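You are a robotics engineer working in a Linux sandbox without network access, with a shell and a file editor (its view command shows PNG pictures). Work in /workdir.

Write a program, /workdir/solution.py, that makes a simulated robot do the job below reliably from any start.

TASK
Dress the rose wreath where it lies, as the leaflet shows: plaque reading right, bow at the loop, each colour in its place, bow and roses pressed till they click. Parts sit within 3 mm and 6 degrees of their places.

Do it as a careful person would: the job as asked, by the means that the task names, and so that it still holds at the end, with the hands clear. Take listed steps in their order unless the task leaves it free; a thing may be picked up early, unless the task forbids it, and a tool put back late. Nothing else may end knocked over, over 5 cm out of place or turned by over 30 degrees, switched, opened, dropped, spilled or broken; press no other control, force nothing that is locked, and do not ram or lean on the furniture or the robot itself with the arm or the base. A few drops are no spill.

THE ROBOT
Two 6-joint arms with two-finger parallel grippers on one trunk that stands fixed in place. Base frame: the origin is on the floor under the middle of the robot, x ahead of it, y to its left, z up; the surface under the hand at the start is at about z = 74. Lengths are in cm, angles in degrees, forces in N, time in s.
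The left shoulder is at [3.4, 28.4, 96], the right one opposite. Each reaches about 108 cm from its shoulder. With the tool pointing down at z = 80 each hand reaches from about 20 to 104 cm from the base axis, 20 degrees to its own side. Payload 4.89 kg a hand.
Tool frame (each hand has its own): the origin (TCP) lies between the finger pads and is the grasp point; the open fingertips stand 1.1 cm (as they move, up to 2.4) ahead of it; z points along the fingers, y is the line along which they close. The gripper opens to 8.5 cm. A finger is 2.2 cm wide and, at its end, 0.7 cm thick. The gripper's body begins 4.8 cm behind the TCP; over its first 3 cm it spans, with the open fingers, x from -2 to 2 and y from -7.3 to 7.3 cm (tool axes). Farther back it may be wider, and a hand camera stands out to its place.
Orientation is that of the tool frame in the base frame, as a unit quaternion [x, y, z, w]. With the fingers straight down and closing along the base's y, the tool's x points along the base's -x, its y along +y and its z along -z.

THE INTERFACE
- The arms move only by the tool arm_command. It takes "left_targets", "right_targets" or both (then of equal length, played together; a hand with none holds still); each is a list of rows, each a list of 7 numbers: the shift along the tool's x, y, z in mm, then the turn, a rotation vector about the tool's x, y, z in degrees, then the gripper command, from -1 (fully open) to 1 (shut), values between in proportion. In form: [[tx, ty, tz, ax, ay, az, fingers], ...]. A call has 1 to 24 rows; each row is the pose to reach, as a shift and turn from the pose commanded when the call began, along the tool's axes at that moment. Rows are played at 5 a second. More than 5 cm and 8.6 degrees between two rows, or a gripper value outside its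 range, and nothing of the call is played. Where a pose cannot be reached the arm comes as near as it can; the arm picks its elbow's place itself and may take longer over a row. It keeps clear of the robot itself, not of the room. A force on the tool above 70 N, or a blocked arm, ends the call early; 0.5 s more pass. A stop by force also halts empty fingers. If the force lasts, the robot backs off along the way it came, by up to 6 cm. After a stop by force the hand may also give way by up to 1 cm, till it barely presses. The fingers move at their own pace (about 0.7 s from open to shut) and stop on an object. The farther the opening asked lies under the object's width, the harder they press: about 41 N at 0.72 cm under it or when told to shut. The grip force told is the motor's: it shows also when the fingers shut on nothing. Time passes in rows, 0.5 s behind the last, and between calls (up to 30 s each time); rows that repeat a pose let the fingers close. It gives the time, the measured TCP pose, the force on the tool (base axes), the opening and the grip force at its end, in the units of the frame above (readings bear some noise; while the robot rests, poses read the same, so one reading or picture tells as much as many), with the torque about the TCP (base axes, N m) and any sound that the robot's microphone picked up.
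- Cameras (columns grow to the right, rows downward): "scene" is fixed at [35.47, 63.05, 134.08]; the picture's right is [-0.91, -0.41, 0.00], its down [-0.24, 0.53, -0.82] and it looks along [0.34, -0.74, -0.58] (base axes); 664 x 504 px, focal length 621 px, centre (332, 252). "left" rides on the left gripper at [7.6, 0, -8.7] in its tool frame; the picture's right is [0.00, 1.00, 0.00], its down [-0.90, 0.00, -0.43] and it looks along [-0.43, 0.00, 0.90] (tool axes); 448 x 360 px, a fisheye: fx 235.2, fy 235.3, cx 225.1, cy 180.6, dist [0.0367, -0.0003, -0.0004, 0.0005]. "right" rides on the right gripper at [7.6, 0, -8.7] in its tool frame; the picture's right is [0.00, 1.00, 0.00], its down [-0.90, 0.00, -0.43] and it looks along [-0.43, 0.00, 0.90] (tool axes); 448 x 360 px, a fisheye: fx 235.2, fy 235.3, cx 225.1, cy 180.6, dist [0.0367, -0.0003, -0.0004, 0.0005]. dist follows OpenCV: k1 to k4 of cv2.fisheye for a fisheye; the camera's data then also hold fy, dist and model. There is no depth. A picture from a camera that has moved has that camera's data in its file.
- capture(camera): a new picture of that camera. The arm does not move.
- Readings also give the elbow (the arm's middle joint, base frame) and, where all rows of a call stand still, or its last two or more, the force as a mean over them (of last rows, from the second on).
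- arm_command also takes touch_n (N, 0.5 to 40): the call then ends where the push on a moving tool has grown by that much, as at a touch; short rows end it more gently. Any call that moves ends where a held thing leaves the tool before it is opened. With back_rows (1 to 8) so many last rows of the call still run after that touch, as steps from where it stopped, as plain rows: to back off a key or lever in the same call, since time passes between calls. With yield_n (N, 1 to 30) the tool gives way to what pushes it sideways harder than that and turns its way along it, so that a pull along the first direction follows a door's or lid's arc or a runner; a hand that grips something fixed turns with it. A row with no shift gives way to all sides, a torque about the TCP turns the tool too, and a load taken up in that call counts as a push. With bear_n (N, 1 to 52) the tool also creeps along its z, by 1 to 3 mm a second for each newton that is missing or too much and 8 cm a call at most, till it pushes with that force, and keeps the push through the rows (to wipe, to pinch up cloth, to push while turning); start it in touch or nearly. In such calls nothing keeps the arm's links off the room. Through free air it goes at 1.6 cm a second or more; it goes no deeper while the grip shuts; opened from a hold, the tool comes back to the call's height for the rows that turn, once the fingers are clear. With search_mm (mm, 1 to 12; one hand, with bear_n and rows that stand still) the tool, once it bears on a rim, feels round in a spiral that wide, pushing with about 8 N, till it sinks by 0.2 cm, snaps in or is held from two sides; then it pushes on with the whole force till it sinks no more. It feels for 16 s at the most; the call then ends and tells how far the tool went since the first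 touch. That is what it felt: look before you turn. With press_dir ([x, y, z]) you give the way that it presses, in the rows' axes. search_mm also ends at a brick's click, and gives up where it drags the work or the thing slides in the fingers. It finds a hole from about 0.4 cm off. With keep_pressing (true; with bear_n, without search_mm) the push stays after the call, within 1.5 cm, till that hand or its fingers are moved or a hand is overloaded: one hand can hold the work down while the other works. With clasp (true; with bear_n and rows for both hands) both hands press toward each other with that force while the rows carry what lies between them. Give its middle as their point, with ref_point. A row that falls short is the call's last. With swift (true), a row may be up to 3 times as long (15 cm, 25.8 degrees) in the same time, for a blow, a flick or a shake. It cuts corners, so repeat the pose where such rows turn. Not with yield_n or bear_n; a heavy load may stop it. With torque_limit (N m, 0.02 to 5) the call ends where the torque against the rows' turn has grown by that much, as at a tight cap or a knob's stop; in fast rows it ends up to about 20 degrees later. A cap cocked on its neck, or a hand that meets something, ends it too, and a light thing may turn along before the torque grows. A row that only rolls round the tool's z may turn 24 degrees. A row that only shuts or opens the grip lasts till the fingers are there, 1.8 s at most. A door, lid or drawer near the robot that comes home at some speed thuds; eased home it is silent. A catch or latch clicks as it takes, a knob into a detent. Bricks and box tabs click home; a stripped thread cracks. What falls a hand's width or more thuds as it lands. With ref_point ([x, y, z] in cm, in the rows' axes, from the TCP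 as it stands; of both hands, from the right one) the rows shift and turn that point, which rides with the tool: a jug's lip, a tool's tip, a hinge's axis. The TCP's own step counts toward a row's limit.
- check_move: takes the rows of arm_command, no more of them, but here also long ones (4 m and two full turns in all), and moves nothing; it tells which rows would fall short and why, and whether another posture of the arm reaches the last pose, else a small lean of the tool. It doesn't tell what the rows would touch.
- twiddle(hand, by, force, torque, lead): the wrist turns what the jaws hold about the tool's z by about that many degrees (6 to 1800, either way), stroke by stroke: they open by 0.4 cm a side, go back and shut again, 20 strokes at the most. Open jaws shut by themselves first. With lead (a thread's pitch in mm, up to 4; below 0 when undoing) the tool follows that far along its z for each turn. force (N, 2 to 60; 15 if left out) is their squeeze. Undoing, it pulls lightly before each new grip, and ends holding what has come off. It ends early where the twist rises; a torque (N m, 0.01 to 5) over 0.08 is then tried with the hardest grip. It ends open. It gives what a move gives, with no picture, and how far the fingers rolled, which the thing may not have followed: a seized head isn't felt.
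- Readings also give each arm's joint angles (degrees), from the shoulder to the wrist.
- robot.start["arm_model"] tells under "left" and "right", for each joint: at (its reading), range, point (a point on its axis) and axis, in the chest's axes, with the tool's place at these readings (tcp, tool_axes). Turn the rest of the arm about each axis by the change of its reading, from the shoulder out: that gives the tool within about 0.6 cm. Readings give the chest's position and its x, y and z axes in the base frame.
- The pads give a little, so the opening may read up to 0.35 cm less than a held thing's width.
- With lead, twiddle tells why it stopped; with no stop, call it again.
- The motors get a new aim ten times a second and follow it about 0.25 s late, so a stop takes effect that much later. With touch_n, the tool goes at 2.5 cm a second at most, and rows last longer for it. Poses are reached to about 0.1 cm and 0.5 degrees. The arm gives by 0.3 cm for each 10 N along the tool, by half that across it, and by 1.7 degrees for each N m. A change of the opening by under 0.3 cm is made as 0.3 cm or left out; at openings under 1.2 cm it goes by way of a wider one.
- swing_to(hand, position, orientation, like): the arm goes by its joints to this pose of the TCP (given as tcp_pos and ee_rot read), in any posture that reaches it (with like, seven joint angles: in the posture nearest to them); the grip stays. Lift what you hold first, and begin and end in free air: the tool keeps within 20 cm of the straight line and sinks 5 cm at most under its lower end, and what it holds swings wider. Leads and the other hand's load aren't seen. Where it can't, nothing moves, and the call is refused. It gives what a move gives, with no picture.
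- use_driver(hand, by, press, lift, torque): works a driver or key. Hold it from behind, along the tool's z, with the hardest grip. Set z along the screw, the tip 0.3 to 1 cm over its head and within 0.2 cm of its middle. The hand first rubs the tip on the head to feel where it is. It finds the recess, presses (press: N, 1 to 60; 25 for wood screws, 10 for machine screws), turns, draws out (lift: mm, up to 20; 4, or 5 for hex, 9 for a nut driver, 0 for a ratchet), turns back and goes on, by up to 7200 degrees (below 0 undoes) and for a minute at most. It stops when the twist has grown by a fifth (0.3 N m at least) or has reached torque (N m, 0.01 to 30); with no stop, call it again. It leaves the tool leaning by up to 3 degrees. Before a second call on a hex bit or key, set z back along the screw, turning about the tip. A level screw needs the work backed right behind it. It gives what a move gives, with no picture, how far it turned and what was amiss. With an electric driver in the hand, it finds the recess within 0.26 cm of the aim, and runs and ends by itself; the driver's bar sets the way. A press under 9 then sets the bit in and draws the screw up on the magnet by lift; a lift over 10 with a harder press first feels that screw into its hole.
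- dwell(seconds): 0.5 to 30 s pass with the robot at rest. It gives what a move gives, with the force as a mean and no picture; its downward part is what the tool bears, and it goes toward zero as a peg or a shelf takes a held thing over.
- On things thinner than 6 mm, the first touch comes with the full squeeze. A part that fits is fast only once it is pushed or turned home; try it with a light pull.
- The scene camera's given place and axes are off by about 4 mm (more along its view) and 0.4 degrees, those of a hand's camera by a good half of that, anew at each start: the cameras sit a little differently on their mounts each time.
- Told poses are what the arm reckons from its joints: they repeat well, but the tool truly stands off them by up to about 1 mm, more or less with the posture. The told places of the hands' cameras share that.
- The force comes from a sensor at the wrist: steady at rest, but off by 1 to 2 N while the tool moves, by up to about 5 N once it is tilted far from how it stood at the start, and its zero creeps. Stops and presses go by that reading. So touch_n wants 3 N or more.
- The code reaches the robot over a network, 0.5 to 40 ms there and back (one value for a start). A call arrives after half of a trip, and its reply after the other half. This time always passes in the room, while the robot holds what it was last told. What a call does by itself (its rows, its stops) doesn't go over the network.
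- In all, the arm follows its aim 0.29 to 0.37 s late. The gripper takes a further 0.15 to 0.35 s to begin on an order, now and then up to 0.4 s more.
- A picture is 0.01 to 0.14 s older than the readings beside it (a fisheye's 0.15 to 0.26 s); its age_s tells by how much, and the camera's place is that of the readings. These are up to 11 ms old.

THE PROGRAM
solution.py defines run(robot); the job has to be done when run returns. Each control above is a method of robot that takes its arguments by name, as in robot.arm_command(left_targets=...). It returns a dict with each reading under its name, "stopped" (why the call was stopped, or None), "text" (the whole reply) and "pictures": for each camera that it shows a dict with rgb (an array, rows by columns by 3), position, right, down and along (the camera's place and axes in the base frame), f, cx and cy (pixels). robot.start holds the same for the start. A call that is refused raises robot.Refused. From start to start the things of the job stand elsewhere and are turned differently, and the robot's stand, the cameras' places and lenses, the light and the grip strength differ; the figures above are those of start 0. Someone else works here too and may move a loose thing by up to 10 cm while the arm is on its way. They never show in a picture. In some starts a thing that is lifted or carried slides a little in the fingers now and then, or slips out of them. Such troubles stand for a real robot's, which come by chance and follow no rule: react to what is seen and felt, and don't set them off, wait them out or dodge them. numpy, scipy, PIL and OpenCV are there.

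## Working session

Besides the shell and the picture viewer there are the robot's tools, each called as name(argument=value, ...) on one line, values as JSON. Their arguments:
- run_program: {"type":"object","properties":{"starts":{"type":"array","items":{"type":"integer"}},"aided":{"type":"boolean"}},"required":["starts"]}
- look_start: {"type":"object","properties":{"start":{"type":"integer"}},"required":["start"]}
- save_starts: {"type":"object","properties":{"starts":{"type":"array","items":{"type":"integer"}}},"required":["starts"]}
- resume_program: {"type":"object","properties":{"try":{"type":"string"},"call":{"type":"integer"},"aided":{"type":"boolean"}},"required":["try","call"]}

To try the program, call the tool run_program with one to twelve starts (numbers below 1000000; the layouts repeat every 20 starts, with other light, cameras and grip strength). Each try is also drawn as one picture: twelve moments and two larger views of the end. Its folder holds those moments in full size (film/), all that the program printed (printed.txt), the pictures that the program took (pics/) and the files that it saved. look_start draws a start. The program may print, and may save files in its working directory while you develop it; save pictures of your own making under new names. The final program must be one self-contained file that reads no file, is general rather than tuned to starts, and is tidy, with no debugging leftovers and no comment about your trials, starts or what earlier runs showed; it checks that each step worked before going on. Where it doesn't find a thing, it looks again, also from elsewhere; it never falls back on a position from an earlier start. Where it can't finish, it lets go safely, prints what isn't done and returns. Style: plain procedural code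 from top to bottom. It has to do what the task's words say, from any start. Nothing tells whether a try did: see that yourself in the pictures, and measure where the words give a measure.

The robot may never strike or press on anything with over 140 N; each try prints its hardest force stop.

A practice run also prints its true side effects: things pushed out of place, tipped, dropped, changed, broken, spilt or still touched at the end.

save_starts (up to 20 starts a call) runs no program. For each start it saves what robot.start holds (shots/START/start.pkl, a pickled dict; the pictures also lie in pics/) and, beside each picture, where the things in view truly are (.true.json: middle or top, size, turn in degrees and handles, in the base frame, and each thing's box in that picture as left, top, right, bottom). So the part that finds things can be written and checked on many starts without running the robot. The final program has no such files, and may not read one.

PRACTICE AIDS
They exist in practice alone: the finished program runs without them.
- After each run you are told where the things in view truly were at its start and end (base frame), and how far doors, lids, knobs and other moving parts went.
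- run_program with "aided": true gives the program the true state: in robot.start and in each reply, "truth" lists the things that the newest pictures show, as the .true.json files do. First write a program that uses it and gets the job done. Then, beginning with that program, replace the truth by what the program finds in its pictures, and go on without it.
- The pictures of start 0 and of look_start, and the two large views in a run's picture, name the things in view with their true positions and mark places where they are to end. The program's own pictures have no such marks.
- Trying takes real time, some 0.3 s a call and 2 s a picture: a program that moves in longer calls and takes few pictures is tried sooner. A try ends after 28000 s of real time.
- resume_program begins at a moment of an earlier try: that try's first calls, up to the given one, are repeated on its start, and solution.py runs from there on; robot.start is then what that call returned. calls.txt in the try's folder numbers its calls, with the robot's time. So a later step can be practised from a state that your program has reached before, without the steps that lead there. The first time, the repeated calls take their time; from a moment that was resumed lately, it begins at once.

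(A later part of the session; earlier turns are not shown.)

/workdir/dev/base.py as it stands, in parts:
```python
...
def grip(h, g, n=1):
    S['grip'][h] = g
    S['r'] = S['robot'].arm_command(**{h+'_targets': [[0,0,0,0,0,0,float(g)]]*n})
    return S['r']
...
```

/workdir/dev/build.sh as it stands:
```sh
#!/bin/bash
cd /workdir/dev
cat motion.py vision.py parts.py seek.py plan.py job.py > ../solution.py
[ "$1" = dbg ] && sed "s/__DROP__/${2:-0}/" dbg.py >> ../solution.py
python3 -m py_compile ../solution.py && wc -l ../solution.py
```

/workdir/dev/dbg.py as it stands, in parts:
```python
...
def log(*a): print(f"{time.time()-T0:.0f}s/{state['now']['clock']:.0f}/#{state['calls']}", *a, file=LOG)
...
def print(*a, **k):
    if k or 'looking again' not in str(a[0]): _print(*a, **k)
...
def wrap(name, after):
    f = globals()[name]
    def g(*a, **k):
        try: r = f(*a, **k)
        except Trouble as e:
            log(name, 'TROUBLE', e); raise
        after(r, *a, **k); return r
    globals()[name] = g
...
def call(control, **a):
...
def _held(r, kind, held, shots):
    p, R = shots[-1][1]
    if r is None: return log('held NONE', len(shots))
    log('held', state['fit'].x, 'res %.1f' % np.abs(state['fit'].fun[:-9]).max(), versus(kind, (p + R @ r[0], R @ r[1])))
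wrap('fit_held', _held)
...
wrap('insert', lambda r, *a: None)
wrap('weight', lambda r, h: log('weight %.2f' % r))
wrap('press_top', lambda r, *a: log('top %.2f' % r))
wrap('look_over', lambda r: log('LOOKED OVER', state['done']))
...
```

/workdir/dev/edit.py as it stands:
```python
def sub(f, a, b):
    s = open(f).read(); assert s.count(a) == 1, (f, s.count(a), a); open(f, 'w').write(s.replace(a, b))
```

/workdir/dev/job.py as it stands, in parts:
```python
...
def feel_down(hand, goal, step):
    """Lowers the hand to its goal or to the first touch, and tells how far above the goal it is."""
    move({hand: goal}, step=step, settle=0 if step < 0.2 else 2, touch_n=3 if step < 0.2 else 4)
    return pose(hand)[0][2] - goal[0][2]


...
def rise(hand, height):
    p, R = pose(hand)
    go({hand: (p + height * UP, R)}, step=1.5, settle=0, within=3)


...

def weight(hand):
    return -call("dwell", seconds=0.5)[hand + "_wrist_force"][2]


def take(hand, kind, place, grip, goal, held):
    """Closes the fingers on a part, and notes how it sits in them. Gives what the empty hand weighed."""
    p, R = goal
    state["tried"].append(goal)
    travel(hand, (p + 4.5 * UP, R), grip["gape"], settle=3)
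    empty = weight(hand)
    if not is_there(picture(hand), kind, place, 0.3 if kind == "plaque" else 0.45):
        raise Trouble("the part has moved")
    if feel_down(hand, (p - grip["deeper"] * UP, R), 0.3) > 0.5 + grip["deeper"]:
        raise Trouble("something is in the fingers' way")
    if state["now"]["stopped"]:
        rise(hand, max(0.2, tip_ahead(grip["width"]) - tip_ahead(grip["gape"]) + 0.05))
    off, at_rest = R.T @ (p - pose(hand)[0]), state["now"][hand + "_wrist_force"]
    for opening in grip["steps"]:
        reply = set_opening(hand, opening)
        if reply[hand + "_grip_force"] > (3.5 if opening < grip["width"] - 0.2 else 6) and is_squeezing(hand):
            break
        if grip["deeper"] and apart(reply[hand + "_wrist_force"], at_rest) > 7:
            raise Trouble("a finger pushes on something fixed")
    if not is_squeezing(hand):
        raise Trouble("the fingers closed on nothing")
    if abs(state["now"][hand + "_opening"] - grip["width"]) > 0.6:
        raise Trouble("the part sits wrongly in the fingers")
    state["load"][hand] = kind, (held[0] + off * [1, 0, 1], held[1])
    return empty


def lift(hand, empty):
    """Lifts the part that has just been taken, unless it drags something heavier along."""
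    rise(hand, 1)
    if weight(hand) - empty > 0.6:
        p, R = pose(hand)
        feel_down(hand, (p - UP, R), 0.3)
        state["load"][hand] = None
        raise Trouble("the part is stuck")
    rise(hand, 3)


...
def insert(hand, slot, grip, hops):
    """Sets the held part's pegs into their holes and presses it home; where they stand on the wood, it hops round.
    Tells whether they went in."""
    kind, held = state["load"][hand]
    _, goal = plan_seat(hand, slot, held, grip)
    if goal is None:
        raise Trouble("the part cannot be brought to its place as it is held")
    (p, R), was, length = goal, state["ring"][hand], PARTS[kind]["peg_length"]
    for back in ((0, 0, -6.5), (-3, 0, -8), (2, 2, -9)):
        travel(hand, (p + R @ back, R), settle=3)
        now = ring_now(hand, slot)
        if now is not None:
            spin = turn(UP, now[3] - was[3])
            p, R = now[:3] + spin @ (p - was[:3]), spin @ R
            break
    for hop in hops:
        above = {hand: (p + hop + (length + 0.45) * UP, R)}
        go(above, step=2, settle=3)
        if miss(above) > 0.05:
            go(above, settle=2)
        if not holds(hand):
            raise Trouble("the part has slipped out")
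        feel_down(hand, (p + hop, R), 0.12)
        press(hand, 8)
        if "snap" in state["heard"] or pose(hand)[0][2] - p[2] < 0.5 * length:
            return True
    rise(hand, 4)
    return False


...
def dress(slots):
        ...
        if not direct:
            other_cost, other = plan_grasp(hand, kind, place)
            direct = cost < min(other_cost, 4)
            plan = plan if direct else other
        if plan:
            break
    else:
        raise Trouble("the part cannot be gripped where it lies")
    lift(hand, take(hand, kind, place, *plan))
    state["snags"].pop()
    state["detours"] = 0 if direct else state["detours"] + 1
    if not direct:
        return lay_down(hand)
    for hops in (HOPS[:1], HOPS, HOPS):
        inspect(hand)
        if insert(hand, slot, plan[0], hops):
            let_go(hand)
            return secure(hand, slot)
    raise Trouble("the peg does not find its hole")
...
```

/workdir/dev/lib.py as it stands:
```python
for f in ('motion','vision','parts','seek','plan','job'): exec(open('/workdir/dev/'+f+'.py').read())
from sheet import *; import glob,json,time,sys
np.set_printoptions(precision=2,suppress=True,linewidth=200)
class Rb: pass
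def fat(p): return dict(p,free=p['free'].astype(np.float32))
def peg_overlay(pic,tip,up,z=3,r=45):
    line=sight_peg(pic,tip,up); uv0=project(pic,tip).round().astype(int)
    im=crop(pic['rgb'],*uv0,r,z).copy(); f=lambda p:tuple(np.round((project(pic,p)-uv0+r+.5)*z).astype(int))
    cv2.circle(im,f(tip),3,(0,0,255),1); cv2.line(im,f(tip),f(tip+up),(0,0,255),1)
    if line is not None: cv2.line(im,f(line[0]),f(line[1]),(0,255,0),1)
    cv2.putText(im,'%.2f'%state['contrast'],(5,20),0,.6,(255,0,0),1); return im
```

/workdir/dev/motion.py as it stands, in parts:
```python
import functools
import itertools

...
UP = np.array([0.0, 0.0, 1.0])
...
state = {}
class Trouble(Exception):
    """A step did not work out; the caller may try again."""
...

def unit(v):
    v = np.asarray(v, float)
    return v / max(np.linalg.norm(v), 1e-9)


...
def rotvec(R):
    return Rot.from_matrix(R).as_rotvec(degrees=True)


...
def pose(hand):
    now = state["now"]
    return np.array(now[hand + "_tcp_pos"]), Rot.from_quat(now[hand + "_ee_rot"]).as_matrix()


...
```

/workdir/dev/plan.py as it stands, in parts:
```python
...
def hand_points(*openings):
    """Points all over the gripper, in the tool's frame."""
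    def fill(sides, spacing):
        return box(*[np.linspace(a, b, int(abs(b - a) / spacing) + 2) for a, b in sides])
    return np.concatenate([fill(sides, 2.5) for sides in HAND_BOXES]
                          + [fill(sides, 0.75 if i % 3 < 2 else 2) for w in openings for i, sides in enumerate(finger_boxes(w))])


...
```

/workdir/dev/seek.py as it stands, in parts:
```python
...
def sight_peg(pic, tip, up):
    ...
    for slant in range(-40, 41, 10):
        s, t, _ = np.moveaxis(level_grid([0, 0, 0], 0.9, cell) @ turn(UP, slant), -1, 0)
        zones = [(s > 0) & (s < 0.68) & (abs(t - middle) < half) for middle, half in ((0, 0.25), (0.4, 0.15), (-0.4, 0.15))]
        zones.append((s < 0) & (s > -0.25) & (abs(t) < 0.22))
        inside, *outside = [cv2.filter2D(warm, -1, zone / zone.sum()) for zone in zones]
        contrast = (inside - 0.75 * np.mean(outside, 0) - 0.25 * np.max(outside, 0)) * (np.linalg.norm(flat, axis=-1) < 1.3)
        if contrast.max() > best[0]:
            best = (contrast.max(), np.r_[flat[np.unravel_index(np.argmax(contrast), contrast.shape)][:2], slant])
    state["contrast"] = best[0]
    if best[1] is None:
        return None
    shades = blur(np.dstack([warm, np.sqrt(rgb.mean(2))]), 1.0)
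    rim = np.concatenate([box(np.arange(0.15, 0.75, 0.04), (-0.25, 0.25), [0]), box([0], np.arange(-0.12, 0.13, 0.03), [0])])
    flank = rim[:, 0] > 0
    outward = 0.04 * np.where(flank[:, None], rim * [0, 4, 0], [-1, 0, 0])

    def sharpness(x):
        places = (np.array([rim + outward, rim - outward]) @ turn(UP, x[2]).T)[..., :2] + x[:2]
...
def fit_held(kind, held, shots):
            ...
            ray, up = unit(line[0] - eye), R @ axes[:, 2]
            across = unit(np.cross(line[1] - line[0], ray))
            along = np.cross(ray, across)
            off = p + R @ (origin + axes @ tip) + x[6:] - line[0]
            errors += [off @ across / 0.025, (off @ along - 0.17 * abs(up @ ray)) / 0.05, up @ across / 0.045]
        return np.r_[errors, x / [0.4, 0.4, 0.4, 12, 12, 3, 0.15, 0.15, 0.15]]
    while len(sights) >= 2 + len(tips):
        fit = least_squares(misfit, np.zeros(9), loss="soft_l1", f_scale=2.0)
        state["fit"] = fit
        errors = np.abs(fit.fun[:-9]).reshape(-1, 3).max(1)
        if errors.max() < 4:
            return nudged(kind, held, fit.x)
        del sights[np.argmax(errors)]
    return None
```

```bash
cd /workdir; grep -v weight runs/021_start47/log.txt | grep -n "not down" -B16 -A22 | cut -c1-170; echo; grep -v weight runs/021_start45/log.txt | grep "does not find" -B60 -A6 | cut -c1-170 | grep -v "pressed" | head -60
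```

```text
56-561s/393/#223 heard snap
57-563s/395/#224 pressed 10 z 79.86 0.0 23.9
58-564s/396/#225 top 0.08
59-578s/405/#231 fit bow [72.17  8.51 76.5 ] err [-0.13  0.01  0.1 ] tilt 0/0 yaw -90/-90.0 q 0.95
60-578s/405/#231 == done [0, 1]
61-592s/420/#238 fit pink [ 56.55 -16.15  76.17] err [ 0.05  0.05 -0.03] tilt 0/0 q 0.97
62-592s/420/#238 plan right 3 direct c0.0 w3.3 lean 0+0 bite 0.60 shift 0.0
63-604s/433/#245 took 3.28 4.3 cmd 3.0
64-630s/452/#255 held [-0.07  0.09 -0.03 -2.19  2.32  0.   -0.13 -0.    0.  ] res 0.3 [40.89 -0.91 82.3 ] err [ 0.09 -0.11 -0.  ] tilt 38/35
65-641s/460/#258 ring_now [ 0.07  0.   -0.    0.04]
66-646s/465/#260 feel 0.59 [0.05 0.03]
67-652s/468/#262 pressed 8 z 79.06 3.2 3.8
68-661s/475/#266 feel 1.11 [0.04 0.08]
69-666s/478/#268 pressed 10 z 81.04 0.0 23.8
70-672s/481/#270 pressed 17 z 81.01 0.0 25.0
71-673s/482/#271 top 0.65
72:673s/482/#271 dress TROUBLE the part is not down in its place
73-684s/487/#277 parts [('pu', [-12, -16]), ('pi', [-8, 28]), ('pi', [1, 15]), ('pu', [1, 21]), ('ye', [0, -21]), ('ye', [7, -16]), ('ye', [-14, 15]), ('pi', [-8, -3])]
74-698s/500/#284 fit pink [58.32  5.63 77.13] err [-0.08  0.03  0.03] tilt 37/36 q 0.98
75-698s/500/#284 plan left 4 direct c0.7 w3.3 lean 22+15 bite 0.60 shift 0.0
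76-711s/513/#291 took 3.36 9.5 cmd 3.0
77-737s/532/#301 held [-0.04  0.01  0.02  1.05 -0.52 -0.   -0.09 -0.   -0.  ] res 0.2 [41.04  0.83 82.26] err [0.04 0.13 0.16] tilt 38/37
78-747s/540/#304 ring_now [-0.09 -0.12  0.    0.04]
79-753s/544/#307 feel 1.04 [-0.04  0.06]
80-757s/546/#308 heard snap
81-760s/547/#309 pressed 8 z 78.91 3.36 9.4
82-764s/550/#312 == done [0, 1, 4]
83-775s/559/#318 fit pink [58.53 36.47 76.14] err [-0.07 -0.03 -0.06] tilt 0/0 q 0.97
84-776s/559/#318 plan left 3 direct c0.0 w3.3 lean 0+0 bite 0.60 shift 0.0
85-790s/571/#325 took 3.23 5.1 cmd 3.0
86-795s/574/#329 STOPPED stopped in row 1 (left hand): the held thing left the tool; the commanded pose is now the measured one
87-795s/574/#329 dress TROUBLE stopped in row 1 (left hand): the held thing left the tool; the commanded pose is now the measured one
88-811s/579/#335 parts [('pu', [-12, -15]), ('pi', [1, 15]), ('pu', [1, 21]), ('ye', [1, -21]), ('ye', [7, -16]), ('ye', [-14, 15]), ('pi', [-9, 29])]
89-827s/592/#342 fit pink [57.55 37.05 75.83] err [-0.05  0.05  0.03] tilt 49/51 q 0.97
90-827s/592/#342 plan left 3 direct c1.1 w3.3 lean 29+20 bite 0.60 shift -0.0
91-844s/605/#349 took 3.28 5.2 cmd 3.0
92-877s/623/#359 held [-0.02  0.08 -0.07 -0.73  1.41  0.   -0.11  0.01  0.01] res 0.3 [41.19  0.72 82.46] err [-0.01  0.12  0.16] tilt 31/33
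93-890s/631/#362 ring_now [ 0.04 -0.01  0.    0.09]
94-900s/636/#364 feel 0.24 [0.03 0.02]

26s/19/#9 feel 0.41 [0.02 0.02]
38s/23/#12 top 0.01
69s/43/#21 feel 0.41 [-0.03  0.01]
78s/47/#24 top 0.01
80s/47/#24 ring [70.89  3.55 76.21  0.09] [70.97  3.48 76.22 -0.34] [-0.3   0.16 -0.09 -0.04  0.04  0.12] [ 0.25  0.02 -0.41 -0.02  0.08  0.01]
91s/54/#30 parts [('pi', [-11, 23]), ('pi', [-7, -21]), ('pi', [1, 15]), ('pu', [-15, -19]), ('pu', [1, 21]), ('ye', [1, -21]), ('ye', [-13, 8]), ('ye', [4, -15]), ('bo',
107s/66/#37 fit plaque [ 83.85 -14.81  75.52] err [ 0.05 -0.11  0.02] tilt 29/27 yaw 124/124.0 q 0.89
107s/66/#37 plan right 0 direct c1.5 w7.8 lean 14+15 bite 0.30 shift 0.6
118s/78/#42 took 7.92 18.9 cmd 7.45
150s/97/#52 held [-0.02 -0.   -0.15  2.48  0.06 -1.34 -0.1   0.21  0.13] res 1.2 [45.85 -0.55 81.91] err [-0.05 -0.05  0.01] tilt 40/38 yaw -27/-27.0
172s/110/#56 ring_now [-0.01 -0.01  0.   -0.05]
181s/116/#59 feel 0.68 [ 0.03 -0.02]
234s/141/#70 held [ 0.04  0.   -0.02 -0.03  1.34 -0.15 -0.12  0.24  0.12] res 1.9 [45.85 -0.38 81.8 ] err [ 0.05 -0.08  0.1 ] tilt 37/37 yaw -152/-152.0
246s/148/#73 ring_now [ 0.03 -0.07  0.   -0.06]
254s/153/#75 feel 0.42 [-0.04  0.03]
274s/160/#80 feel 0.86 [0.05 0.02]
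291s/168/#85 feel 0.82 [0.02 0.03]
304s/175/#90 feel 0.76 [0.02 0.04]
321s/182/#94 feel 0.45 [0.02 0.05]
341s/190/#99 feel 0.62 [0.02 0.05]
360s/198/#104 feel 0.68 [-0.01  0.02]
401s/223/#115 held [-0.03  0.12 -0.1   0.04 -8.4   0.22 -0.05  0.18  0.2 ] res 1.6 [45.75 -0.63 81.76] err [-0.05 -0.03 -0.04] tilt 32/31 yaw -151/-151.0
410s/230/#118 ring_now [ 0.02 -0.13  0.   -0.11]
418s/236/#121 feel 0.66 [ 0.04 -0.02]
432s/243/#126 feel 0.77 [ 0.04 -0.04]
442s/250/#130 feel 0.69 [-0.03 -0.  ]
451s/256/#134 feel 0.64 [0.02 0.05]
464s/264/#139 feel 0.58 [-0.01  0.01]
476s/272/#144 feel 0.57 [0.   0.01]
490s/279/#148 feel 0.60 [-0.01  0.  ]
499s/283/#151 dress TROUBLE the peg does not find its hole
506s/290/#153 feel 0.21 [-0.02  0.01]
510s/295/#156 laid down
521s/300/#162 parts [('pi', [-11, 23]), ('pi', [-7, -21]), ('pi', [1, 15]), ('pu', [-15, -19]), ('pu', [1, 21]), ('ye', [1, -21]), ('ye', [-13, 8]), ('pl', [-24, -12]), (
535s/313/#169 fit plaque [47.01 -8.19 74.65] err [ 0.01  0.01 -0.05] tilt 29/27 yaw -179/-180.0 q 0.82
535s/313/#169 plan left 0 direct c1.1 w7.8 lean 19+10 bite 0.30 shift -0.3
544s/323/#174 took 7.92 18.7 cmd 7.45
```

```bash
cd /workdir; grep -v weight runs/021_start49/log.txt | grep -n "not made out" -B8 -A10 | cut -c1-170; echo; grep -v weight runs/021_start42/log.txt | grep "not where" -B6 -A3 | cut -c1-220 | head -60
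```

```text
32-374s/211/#120 pressed 8 z 77.89 7.92 18.4
33-382s/215/#123 feel 0.67 [ 0.08 -0.03]
34-391s/218/#125 pressed 8 z 77.91 7.92 18.3
35-397s/222/#127 feel 0.58 [ 0.01 -0.01]
36-404s/225/#129 pressed 8 z 77.88 7.92 18.3
37-436s/247/#138 held NONE 3
38-447s/254/#141 held NONE 4
39-456s/259/#143 held NONE 5
40:461s/263/#144 dress TROUBLE the held part's pegs are not made out
41-470s/274/#149 laid down
42-481s/279/#155 parts [('pi', [-6, -30]), ('pu', [-10, -15]), ('pi', [-7, 21]), ('pi', [1, 15]), ('bo', [5, 22]), ('pu', [1, 21]), ('ye', [0, -21]), ('ye', [0, -15]), ('
43-493s/292/#162 fit plaque [46.95 -8.28 74.73] err [0.05 0.02 0.03] tilt 28/27 yaw 165/165.0 q 0.86
44-493s/292/#162 plan left 0 direct c1.1 w7.8 lean 18+10 bite 0.30 shift -0.3
45-503s/305/#168 took 7.92 18.0 cmd 7.45
46-523s/321/#178 held [-0.08  0.02 -0.06  1.94  3.71 -0.92 -0.08 -0.12  0.11] res 0.4 [45.96  0.4  81.85] err [-0.04 -0.    0.05] tilt 40/39 yaw 30/29.0
47-533s/329/#181 ring_now [ 0.1  -0.01  0.    0.05]
48-538s/333/#183 feel 0.65 [-0.06 -0.01]
49-546s/336/#185 pressed 8 z 77.83 7.92 18.0
50-554s/344/#189 feel 0.38 [ 0.01 -0.01]

148s/99/#53 == done []
163s/113/#60 fit plaque [41.91 -5.77 74.69] err [-0.09  0.13 -0.01] tilt 30/27 yaw 0/0.0 q 0.80
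164s/113/#60 plan left 0 direct c2.2 w7.8 lean 5+25 bite 0.15 shift -0.6
179s/127/#66 took 7.9 19.0 cmd 7.45
184s/131/#69 dress TROUBLE the part is stuck
201s/140/#77 parts [('bo', [14, 22]), ('pi', [-7, 26]), ('pi', [1, 15]), ('pi', [-14, -17]), ('pu', [1, 21]), ('pu', [-7, -15]), ('ye', [-14, 17]), ('ye', [4, -14]), ('ye', [4, -21]), ('pl', [-27, -15])]
218s/153/#84 dress TROUBLE the part is not where it was
232s/159/#90 parts [('pi', [-7, 26]), ('bo', [14, 22]), ('pi', [1, 15]), ('pi', [-14, -17]), ('pu', [1, 21]), ('pu', [-7, -15]), ('ye', [-14, 17]), ('ye', [4, -14]), ('ye', [4, -21]), ('pl', [-27, -15])]
250s/172/#97 dress TROUBLE the part is not where it was
295s/190/#115 parts [('bo', [14, 22]), ('pi', [-7, 26]), ('pi', [-14, -17]), ('pi', [1, 15]), ('pu', [1, 21]), ('pu', [-7, -15]), ('ye', [-14, 17]), ('ye', [4, -21]), ('ye', [4, -14]), ('pl', [-25, -15])]
317s/208/#122 fit plaque [41.81 -5.77 74.69] err [-0.09  0.13 -0.01] tilt 29/27 yaw 0/0.0 q 0.82
330s/222/#126 stir TROUBLE the part lies badly
```

```bash
cd /workdir; for s in 45 49; do echo == $s; grep -v weight runs/021_start$s/log.txt | awk '/fit plaque/{on=1} /== done \[0\]/{if(on){print; exit}} on' | grep -v parts | cut -c1-150 | sed 's/^[0-9]*s\///' | awk '/feel/{printf "%s feel %s ", $1, $3; next} /pressed/{print "z", $5, $6; next} {print}'; done
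```

```text
== 45
66/#37 fit plaque [ 83.85 -14.81  75.52] err [ 0.05 -0.11  0.02] tilt 29/27 yaw 124/124.0 q 0.89
66/#37 plan right 0 direct c1.5 w7.8 lean 14+15 bite 0.30 shift 0.6
78/#42 took 7.92 18.9 cmd 7.45
97/#52 held [-0.02 -0.   -0.15  2.48  0.06 -1.34 -0.1   0.21  0.13] res 1.2 [45.85 -0.55 81.91] err [-0.05 -0.05  0.01] tilt 40/38 yaw -27/-27.0
110/#56 ring_now [-0.01 -0.01  0.   -0.05]
116/#59 feel 0.68 z 77.98 7.92
141/#70 held [ 0.04  0.   -0.02 -0.03  1.34 -0.15 -0.12  0.24  0.12] res 1.9 [45.85 -0.38 81.8 ] err [ 0.05 -0.08  0.1 ] tilt 37/37 yaw -152/-152
148/#73 ring_now [ 0.03 -0.07  0.   -0.06]
153/#75 feel 0.42 z 77.94 7.92
160/#80 feel 0.86 z 78.33 7.92
168/#85 feel 0.82 z 78.23 7.92
175/#90 feel 0.76 z 77.94 7.92
182/#94 feel 0.45 z 77.95 7.92
190/#99 feel 0.62 z 77.94 7.92
198/#104 feel 0.68 z 78.10 7.92
223/#115 held [-0.03  0.12 -0.1   0.04 -8.4   0.22 -0.05  0.18  0.2 ] res 1.6 [45.75 -0.63 81.76] err [-0.05 -0.03 -0.04] tilt 32/31 yaw -151/-15
230/#118 ring_now [ 0.02 -0.13  0.   -0.11]
236/#121 feel 0.66 z 78.03 7.92
243/#126 feel 0.77 z 78.10 7.92
250/#130 feel 0.69 z 78.08 7.92
256/#134 feel 0.64 z 78.02 7.92
264/#139 feel 0.58 z 78.00 7.92
272/#144 feel 0.57 z 78.00 7.92
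279/#148 feel 0.60 z 78.03 7.92
283/#151 dress TROUBLE the peg does not find its hole
290/#153 feel 0.21 295/#156 laid down
313/#169 fit plaque [47.01 -8.19 74.65] err [ 0.01  0.01 -0.05] tilt 29/27 yaw -179/-180.0 q 0.82
313/#169 plan left 0 direct c1.1 w7.8 lean 19+10 bite 0.30 shift -0.3
323/#174 took 7.92 18.7 cmd 7.45
327/#177 dress TROUBLE the part is stuck
348/#192 fit plaque [47.   -8.22 74.69] err [-0.   -0.02 -0.01] tilt 29/27 yaw -179/-179.0 q 0.87
348/#192 plan left 0 direct c1.5 w7.8 lean 19+10 bite 0.30 shift 0.3
358/#197 took 7.92 18.8 cmd 7.45
375/#207 held [ 0.01 -0.03 -0.12 -1.04  2.9   0.17 -0.09 -0.09  0.09] res 0.8 [45.83  0.47 81.86] err [0.03 0.07 0.06] tilt 38/37 yaw -22/-22.0
382/#210 ring_now [ 0.13 -0.09  0.   -0.  ]
388/#213 feel 0.32 z 77.75 7.92
399/#219 feel 0.41 z 79.19 0.0
403/#222 top 0.01
418/#229 fit plaque [71.    3.45 76.06] err [-0.    0.05 -0.04] tilt 0/0 yaw -91/-91.0 q 0.78
418/#229 == done [0]
== 49
64/#37 fit plaque [ 81.57 -17.2   75.49] err [-0.03 -0.1  -0.01] tilt 29/27 yaw 11/11.0 q 0.83
64/#37 plan right 0 direct c1.2 w7.8 lean 19+10 bite 0.30 shift -0.3
78/#43 took 7.92 18.7 cmd 7.45
82/#46 dress TROUBLE the part is stuck
103/#61 fit plaque [ 81.53 -17.21  75.43] err [ 0.03 -0.11 -0.07] tilt 28/27 yaw 11/11.0 q 0.88
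103/#61 plan right 0 direct c1.3 w7.8 lean 18+10 bite 0.30 shift 0.3
112/#66 took 7.92 18.6 cmd 7.45
131/#76 held [ 0.09 -0.01 -0.04  1.79  2.91 -0.55 -0.09  0.23  0.13] res 0.9 [45.91 -0.48 81.75] err [ 0.11  0.02 -0.05] tilt 39/38 yaw -150/-150
138/#79 ring_now [ 0.08 -0.06  0.    0.03]
142/#82 feel 0.80 z 78.13 7.92
168/#93 held [-0.06 -0.01 -0.16 -0.26 -6.66 -0.05 -0.13  0.29  0.11] res 1.6 [45.92 -0.51 81.91] err [ 0.02 -0.01  0.01] tilt 31/32 yaw -148/-149
174/#96 ring_now [ 0.09 -0.04 -0.   -0.03]
179/#99 feel 0.78 z 77.86 7.92
186/#104 feel 0.89 z 78.03 7.92
194/#109 feel 0.72 z 77.92 7.92
200/#113 feel 0.56 z 77.86 7.92
208/#118 feel 0.57 z 77.89 7.92
215/#123 feel 0.67 z 77.91 7.92
222/#127 feel 0.58 z 77.88 7.92
247/#138 held NONE 3
254/#141 held NONE 4
259/#143 held NONE 5
263/#144 dress TROUBLE the held part's pegs are not made out
274/#149 laid down
292/#162 fit plaque [46.95 -8.28 74.73] err [0.05 0.02 0.03] tilt 28/27 yaw 165/165.0 q 0.86
292/#162 plan left 0 direct c1.1 w7.8 lean 18+10 bite 0.30 shift -0.3
305/#168 took 7.92 18.0 cmd 7.45
321/#178 held [-0.08  0.02 -0.06  1.94  3.71 -0.92 -0.08 -0.12  0.11] res 0.4 [45.96  0.4  81.85] err [-0.04 -0.    0.05] tilt 40/39 yaw 30/29.0
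329/#181 ring_now [ 0.1  -0.01  0.    0.05]
333/#183 feel 0.65 z 77.83 7.92
344/#189 feel 0.38 z 79.20 0.0
348/#192 top -0.02
358/#198 fit plaque [71.06  3.5  76.14] err [ 0.06 -0.    0.04] tilt 0/0 yaw -90/-90.0 q 0.82
358/#198 == done [0]
```

```bash
cd /workdir; cat > dev/t41.py <<'EOF'
# insertion attempts per seat
import glob,re,sys,collections
out=collections.defaultdict(list)
for run in sys.argv[1:]:
  for f in sorted(glob.glob(f'runs/{run}_*/log.txt')):
    kind=plan=None; n=0; feels=[]; inside=False
    for l in open(f):
        w=l.split()
        if w[1]=='fit': kind=w[2]
        if w[1]=='plan': plan=' '.join(w[2:3]+w[5:]); n=0; feels=[]; k=kind
        if w[1]=='ring_now': inside=True
        if w[1]=='feel' and inside and plan: feels.append(float(w[2]))
        if w[1]=='pressed' and w[2]=='8' and plan: n+=1
        if w[1] in('==','dress') and plan:
            if n: out['rose' if k not in('plaque','bow') else k].append((f[5:-8],n,w[1]=='==',plan,feels[:3]))
            plan=None; inside=False
for k,v in out.items():
    print(k,len(v),sorted(collections.Counter((x[1],x[2]) for x in v).items()))
for x in sorted(out['plaque'],key=lambda x:x[3].split()[2]): print(*x)
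EOF
python3 dev/t41.py 021 018
```

```text
plaque 25 [((1, True), 23), ((8, False), 1), ((15, False), 1)]
bow 24 [((1, True), 23), ((2, True), 1)]
rose 197 [((1, False), 2), ((1, True), 181), ((2, True), 2), ((4, True), 1), ((8, False), 1), ((15, False), 10)]
021_start44 1 True right c0.0 w3.5 lean 0+0 bite 0.30 shift 0.0 [0.03, 0.4]
021_start46 1 True right c0.0 w3.5 lean 0+0 bite 0.30 shift 0.0 [-0.01, 0.35]
021_start51 1 True left c0.1 w3.5 lean 0+0 bite 0.30 shift 0.0 [0.09, 0.42]
021_start60 1 True right c0.1 w3.5 lean 0+0 bite 0.30 shift 0.0 [0.07, 0.43]
021_start61 1 True right c0.4 w3.5 lean 0+0 bite 0.30 shift 0.0 [0.66, 0.41]
018_start22 1 True left c0.1 w3.5 lean 3+5 bite 0.30 shift -0.0 [0.03, 0.41]
018_start23 1 True left c1.2 w3.5 lean 17+10 bite 0.15 shift 0.0 [0.13, 0.42]
018_start25 1 True left c0.1 w3.5 lean 0+0 bite 0.30 shift 0.0 [0.04, 0.31]
018_start26 1 True left c0.1 w3.5 lean 0+0 bite 0.30 shift 0.0 [0.07, 0.37]
018_start27 1 True left c0.6 w3.5 lean 0+0 bite 0.15 shift 0.0 [0.03, 0.4]
018_start29 1 True left c0.6 w3.5 lean 0+0 bite 0.15 shift 0.0 [0.1, 0.4]
018_start40 1 True right c0.3 w3.5 lean 13+5 bite 0.30 shift -0.0 [0.04, 0.38]
021_start42 1 True left c3.7 w7.8 lean 4+25 bite 0.15 shift -0.6 [0.24, 0.39]
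021_start43 1 True left c1.2 w7.8 lean 19+10 bite 0.30 shift 0.3 [0.35, 0.36]
021_start45 15 False right c1.5 w7.8 lean 14+15 bite 0.30 shift 0.6 [0.68, 0.42, 0.86]
021_start45 1 True left c1.5 w7.8 lean 19+10 bite 0.30 shift 0.3 [0.32, 0.41]
021_start47 1 True left c1.1 w7.8 lean 0+0 bite 0.30 shift 0.0 [0.17, 0.4]
021_start48 1 True left c1.2 w7.8 lean 19+10 bite 0.30 shift 0.3 [0.73, 0.4]
021_start49 8 False right c1.3 w7.8 lean 18+10 bite 0.30 shift 0.3 [0.8, 0.78, 0.89]
021_start49 1 True left c1.1 w7.8 lean 18+10 bite 0.30 shift -0.3 [0.65, 0.38]
021_start50 1 True right c0.6 w7.8 lean 0+0 bite 0.30 shift 0.0 [0.08, 0.4]
018_start24 1 True right c1.2 w7.8 lean 18+10 bite 0.30 shift -0.3 [0.05, 0.41]
018_start28 1 True right c2.1 w7.8 lean 17+10 bite 0.30 shift 0.6 [0.13, 0.42]
018_start32 1 True right c1.7 w7.8 lean 29+0 bite 0.30 shift 0.0 [0.25, 0.38]
018_start33 1 True left c1.3 w7.8 lean 19+10 bite 0.30 shift -0.3 [0.18, 0.37]
```

```bash
cd /workdir/dev; cat > /tmp/e.py <<'EOF'
from edit import sub
sub('job.py', '''def weight(hand):
    return -call("dwell", seconds=0.5)[hand + "_wrist_force"][2]


''', '')
sub('job.py', ''' Gives what the empty hand weighed."""''', '"""')
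sub('job.py', '''    empty = weight(hand)
''', '')
sub('job.py', '''    return empty


def lift(hand, empty):
    """Lifts the part that has just been taken, unless it drags something heavier along."""
    rise(hand, 1)
    if weight(hand) - empty > 0.6:
        p, R = pose(hand)
        feel_down(hand, (p - UP, R), 0.3)
        state["load"][hand] = None
        raise Trouble("the part is stuck")
    rise(hand, 3)
''', '')
sub('job.py', '''    lift(hand, take(hand, kind, place, *plan))
''', '''    take(hand, kind, place, *plan)
    rise(hand, 4)
''')
sub('job.py', '''            break
    for hop in hops:
''', '''            break
    fingers_first = np.clip(was[2] - (p + hand_points(grip["width"]) @ R.T)[:, 2].min(), 0, 0.5)
    for hop in hops:
''')
sub('job.py', '''pose(hand)[0][2] - p[2] < 0.5 * length:''', '''pose(hand)[0][2] - p[2] < (length + fingers_first) / 2:''')
sub('job.py', '''    Tells whether they went in."""''', '''    Tells whether they went in, which may be only as far as the fingertips let them."""''')
sub('seek.py', '''    state["contrast"] = best[0]
''', '')
sub('seek.py', '''        state["fit"] = fit
''', '')
sub('dbg.py', '''
wrap('weight', lambda r, h: log('weight %.2f' % r))''', '')
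sub('dbg.py', '''    log('held', state['fit'].x, 'res %.1f' % np.abs(state['fit'].fun[:-9]).max(), versus''', '''    log('held', r[0] - held[0], rotvec(held[1].T @ r[1]), versus''')
sub('lib.py', '''cv2.putText(im,'%.2f'%state['contrast'],(5,20),0,.6,(255,0,0),1); return im''', 'return im')
sub('motion.py', '''import functools
''', '''"""Dresses the rose wreath as its leaflet shows: the plaque, the bow, then the pink, yellow and purple roses.

The ring is found by its holes, which also tell how each hand's camera sits on its mount. Each part is then
looked at from three sides, gripped, shown to the other hand's camera, set into its hole and pressed home.
After any mishap the hands are freed and the table is looked over afresh. Lengths are in cm, angles in degrees.
"""
import functools
''')
sub('motion.py', '''def unit(v):''', '''# ---------------------------------------------------------------- geometry and motion

def unit(v):''')
EOF
PYTHONPATH=. python3 /tmp/e.py; sed -n '/^def take/,/^def stir/p' job.py; cd ..; python3 - <<'EOF'
import glob,re
for f in sorted(glob.glob('runs/018_*/log.txt')): print(f, open(f).read().count('does not find'))
EOF
```

```text
def take(hand, kind, place, grip, goal, held):
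    """Closes the fingers on a part, and notes how it sits in them."""
    p, R = goal
    state["tried"].append(goal)
    travel(hand, (p + 4.5 * UP, R), grip["gape"], settle=3)
    if not is_there(picture(hand), kind, place, 0.3 if kind == "plaque" else 0.45):
        raise Trouble("the part has moved")
    if feel_down(hand, (p - grip["deeper"] * UP, R), 0.3) > 0.5 + grip["deeper"]:
        raise Trouble("something is in the fingers' way")
    if state["now"]["stopped"]:
        rise(hand, max(0.2, tip_ahead(grip["width"]) - tip_ahead(grip["gape"]) + 0.05))
    off, at_rest = R.T @ (p - pose(hand)[0]), state["now"][hand + "_wrist_force"]
    for opening in grip["steps"]:
        reply = set_opening(hand, opening)
        if reply[hand + "_grip_force"] > (3.5 if opening < grip["width"] - 0.2 else 6) and is_squeezing(hand):
            break
        if grip["deeper"] and apart(reply[hand + "_wrist_force"], at_rest) > 7:
            raise Trouble("a finger pushes on something fixed")
    if not is_squeezing(hand):
        raise Trouble("the fingers closed on nothing")
    if abs(state["now"][hand + "_opening"] - grip["width"]) > 0.6:
        raise Trouble("the part sits wrongly in the fingers")
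    state["load"][hand] = kind, (held[0] + off * [1, 0, 1], held[1])


def stir(hand, kind, place):
runs/018_start22/log.txt 0
runs/018_start23/log.txt 0
runs/018_start24/log.txt 0
runs/018_start25/log.txt 1
runs/018_start26/log.txt 0
runs/018_start27/log.txt 0
runs/018_start28/log.txt 7
runs/018_start29/log.txt 0
runs/018_start32/log.txt 1
runs/018_start33/log.txt 0
runs/018_start39/log.txt 0
runs/018_start40/log.txt 1
```

```bash
cd /workdir; for s in 25 32 40; do echo == $s; grep "does not find" -B48 -A9 runs/018_start$s/log.txt | grep -v "parts \[" | cut -c1-150 | sed 's/^[0-9]*s\///' | awk '/feel/{printf "f%s ", $3; next} /pressed/{printf "z%s ", $5; next} {print}'; done
```

```text
== 25
841/#454 held [ 0.03 -0.01 -0.01 -0.82 -1.05 -0.   -0.15  0.    0.  ] res 0.5 [45.95 -0.79 82.32] err [ 0.05  0.11 -0.08] tilt 34/35
848/#457 ring_now [0.04 0.23 0.   0.06]
f0.02 z78.52 f0.53 868/#467 heard snap
z80.33 870/#469 top 0.00
870/#470 == done [0, 1, 4, 3, 7, 6, 5, 8]
882/#477 fit purple [71.36 24.54 76.58] err [-0.04  0.04  0.08] tilt 0/0 q 0.93
882/#477 plan left 9 direct c0.2 w3.3 lean 0+0 bite 0.60 shift 0.0
896/#483 took 3.32 8.5 cmd 3.0
913/#491 held [-0.04  0.01  0.02  0.07  0.01 -0.   -0.05  0.   -0.  ] res 0.3 [45.85  0.76 82.44] err [0.05 0.06 0.04] tilt 35/35
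922/#495 ring_now [0.01 0.03 0.   0.05]
f1.39 z80.31 946/#508 held [-0.01 -0.02  0.03  0.26  0.24 -0.   -0.05 -0.   -0.  ] res 0.4 [45.88  0.76 82.41] err [-0.02  0.06  0.01] tilt 35/35
956/#512 ring_now [-0.02  0.02 -0.    0.05]
f1.10 z80.10 f1.29 z80.32 f1.15 z80.17 f0.92 z80.05 f0.92 z79.96 f0.92 z79.96 f1.13 z80.14 1021/#552 held [ 0.01  0.01 -0.    0.55  0.16  0.   -0.05 -0.    0.  ] res 0.3 [45.91  0.77 82.48] err [0.01 0.07 0.08] tilt 35/35
1030/#556 ring_now [ 0.09  0.02  0.   -0.  ]
f1.15 z80.15 f1.35 z80.32 f1.17 z80.18 f0.98 z79.99 f0.93 z79.97 f1.06 z80.08 f1.28 z80.30 1082/#590 dress TROUBLE the peg does not find its hole
1093/#595 laid down
1111/#608 fit purple [46.85 11.8  75.42] err [-0.05  0.    0.02] tilt 0/0 q 0.92
1111/#608 plan left 9 direct c0.2 w3.3 lean 0+0 bite 0.60 shift 0.0
1126/#614 took 3.24 5.3 cmd 3.0
1143/#622 held [-0.01  0.02  0.01  0.44 -1.   -0.   -0.04 -0.   -0.  ] res 0.1 [45.84  0.79 82.47] err [ 0.04 -0.01  0.07] tilt 35/35
1149/#625 ring_now [0.09 0.   0.   0.  ]
f1.19 z80.17 == 32
755/#398 fit pink [46.63 12.17 75.63] err [-0.07  0.07  0.03] tilt 88/84 q 0.93
755/#398 plan left 3 True NONE
755/#398 plan left None RELAY c0.0 w3.3 lean 2+90 bite 0.60 shift 0.0
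771/#405 took 3.24 7.9 cmd 3.0
f0.22 783/#411 laid down
783/#411 == done [0, 1, 4]
793/#417 fit pink [46.75 12.23 75.04] err [-0.05  0.13  0.04] tilt 52/51 q 0.94
793/#417 plan left 3 direct c1.3 w3.3 lean 27+25 bite 0.60 shift 0.0
805/#423 took 3.24 6.7 cmd 3.0
821/#431 held NONE 3
825/#433 held [-0.08  0.01 -0.42  2.35 -3.21  0.   -0.12  0.03  0.05] res 0.7 [46.52  0.94 82.73] err [0.02 0.04 0.03] tilt 32/32
830/#436 ring_now [0.13 0.07 0.   0.02]
f0.56 z78.93 856/#449 held NONE 3
863/#452 held [  0.1    0.32  -0.58 -10.63  -9.12   0.    -0.12   0.04   0.06] res 1.2 [46.39  1.19 82.62] err [ 0.09  0.29 -0.18] tilt 45/32
869/#455 ring_now [0.13 0.06 0.   0.04]
f1.17 z79.03 f1.22 z79.01 f1.18 z78.97 f1.19 z79.04 f1.14 z78.93 f1.13 z78.90 f1.16 z79.04 937/#496 held [ 0.1  -0.46 -0.24 13.23 -0.21 -0.   -0.07  0.    0.02] res 3.5 [45.93  1.14 82.49] err [ 0.33 -0.06  0.19] tilt 44/49
946/#500 ring_now [ 0.15  0.06  0.   -0.  ]
f1.25 z78.94 f1.26 z78.88 f1.28 z78.98 f1.28 z78.97 f1.27 z78.89 f1.27 z78.91 f1.27 z78.89 998/#534 dress TROUBLE the peg does not find its hole
1010/#539 laid down
1028/#552 fit pink [47.6  11.01 75.07] err [0.   0.01 0.07] tilt 53/51 q 0.95
1028/#552 plan left 3 direct c1.3 w3.3 lean 23+30 bite 0.60 shift 0.0
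1042/#558 took 3.24 7.5 cmd 3.0
1059/#566 held [-0.13 -0.02 -0.38 -1.08 -4.94 -0.   -0.12  0.03  0.04] res 0.3 [45.38  1.33 82.39] err [-0.02  0.03 -0.01] tilt 46/47
1069/#570 ring_now [0.14 0.06 0.   0.04]
f0.46 z78.90 == 40
1411/#765 ring_now [0.01 0.13 0.   0.  ]
f0.15 z79.19 f0.48 1430/#775 heard snap
z80.41 1433/#777 top -0.00
1433/#778 == done [0, 1, 2, 3, 4, 7, 5, 6, 8]
1445/#785 fit purple [80.04 20.78 75.76] err [ 0.04  0.08 -0.04] tilt 54/51 q 0.88
1445/#785 plan left 9 direct c1.4 w3.3 lean 24+30 bite 0.60 shift 0.0
1457/#791 took 3.23 4.6 cmd 3.0
1475/#799 held NONE 3
1478/#801 held [ 0.04 -0.1  -0.23  4.77 -4.72  0.   -0.12 -0.01  0.05] res 3.7 [51.4   0.6  82.48] err [-0.1  -0.   -0.02] tilt 29/31
1484/#804 ring_now [-0.06 -0.03 -0.    0.  ]
f0.44 z78.92 1511/#817 held [-0.02  0.01 -0.12 -0.45 -0.3  -0.   -0.13  0.01  0.01] res 0.9 [50.44  0.6  82.41] err [-0.06  0.1  -0.09] tilt 30/28
1518/#820 ring_now [-0.07 -0.01 -0.    0.  ]
f0.54 z78.89 f0.56 z78.91 f0.55 z78.90 f1.03 z79.40 f1.00 z79.34 f0.95 z79.20 f0.74 z78.93 1590/#862 held [ 0.24  0.05 -0.21  2.58 -5.55  0.   -0.12  0.02  0.02] res 2.1 [50.7   0.8  82.36] err [ 0.1   0.3  -0.14] tilt 35/28
1597/#865 ring_now [-0.04  0.   -0.    0.  ]
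f0.68 z78.99 f0.90 z78.91 f0.69 z78.91 f0.97 z79.12 f0.94 z79.14 f0.90 z79.05 f0.69 z79.02 1649/#897 dress TROUBLE the peg does not find its hole
1660/#902 laid down
1678/#915 fit purple [52.14  8.77 74.96] err [ 0.04  0.07 -0.04] tilt 55/51 q 0.86
1678/#915 plan left 9 direct c1.8 w3.3 lean 20+35 bite 0.45 shift -0.0
1689/#921 took 3.23 6.2 cmd 3.0
1705/#929 held [-0.05 -0.03 -0.15 -0.66 -4.47 -0.   -0.16  0.01  0.02] res 1.1 [51.25  1.09 82.02] err [-0.05  0.09  0.02] tilt 53/53
1714/#933 ring_now [-0.01 -0.02  0.    0.  ]
f0.22 1722/#937 heard snap
```

```bash
cd /workdir/dev; ./build.sh dbg 0.3
```

```text
1568 ../solution.py
```

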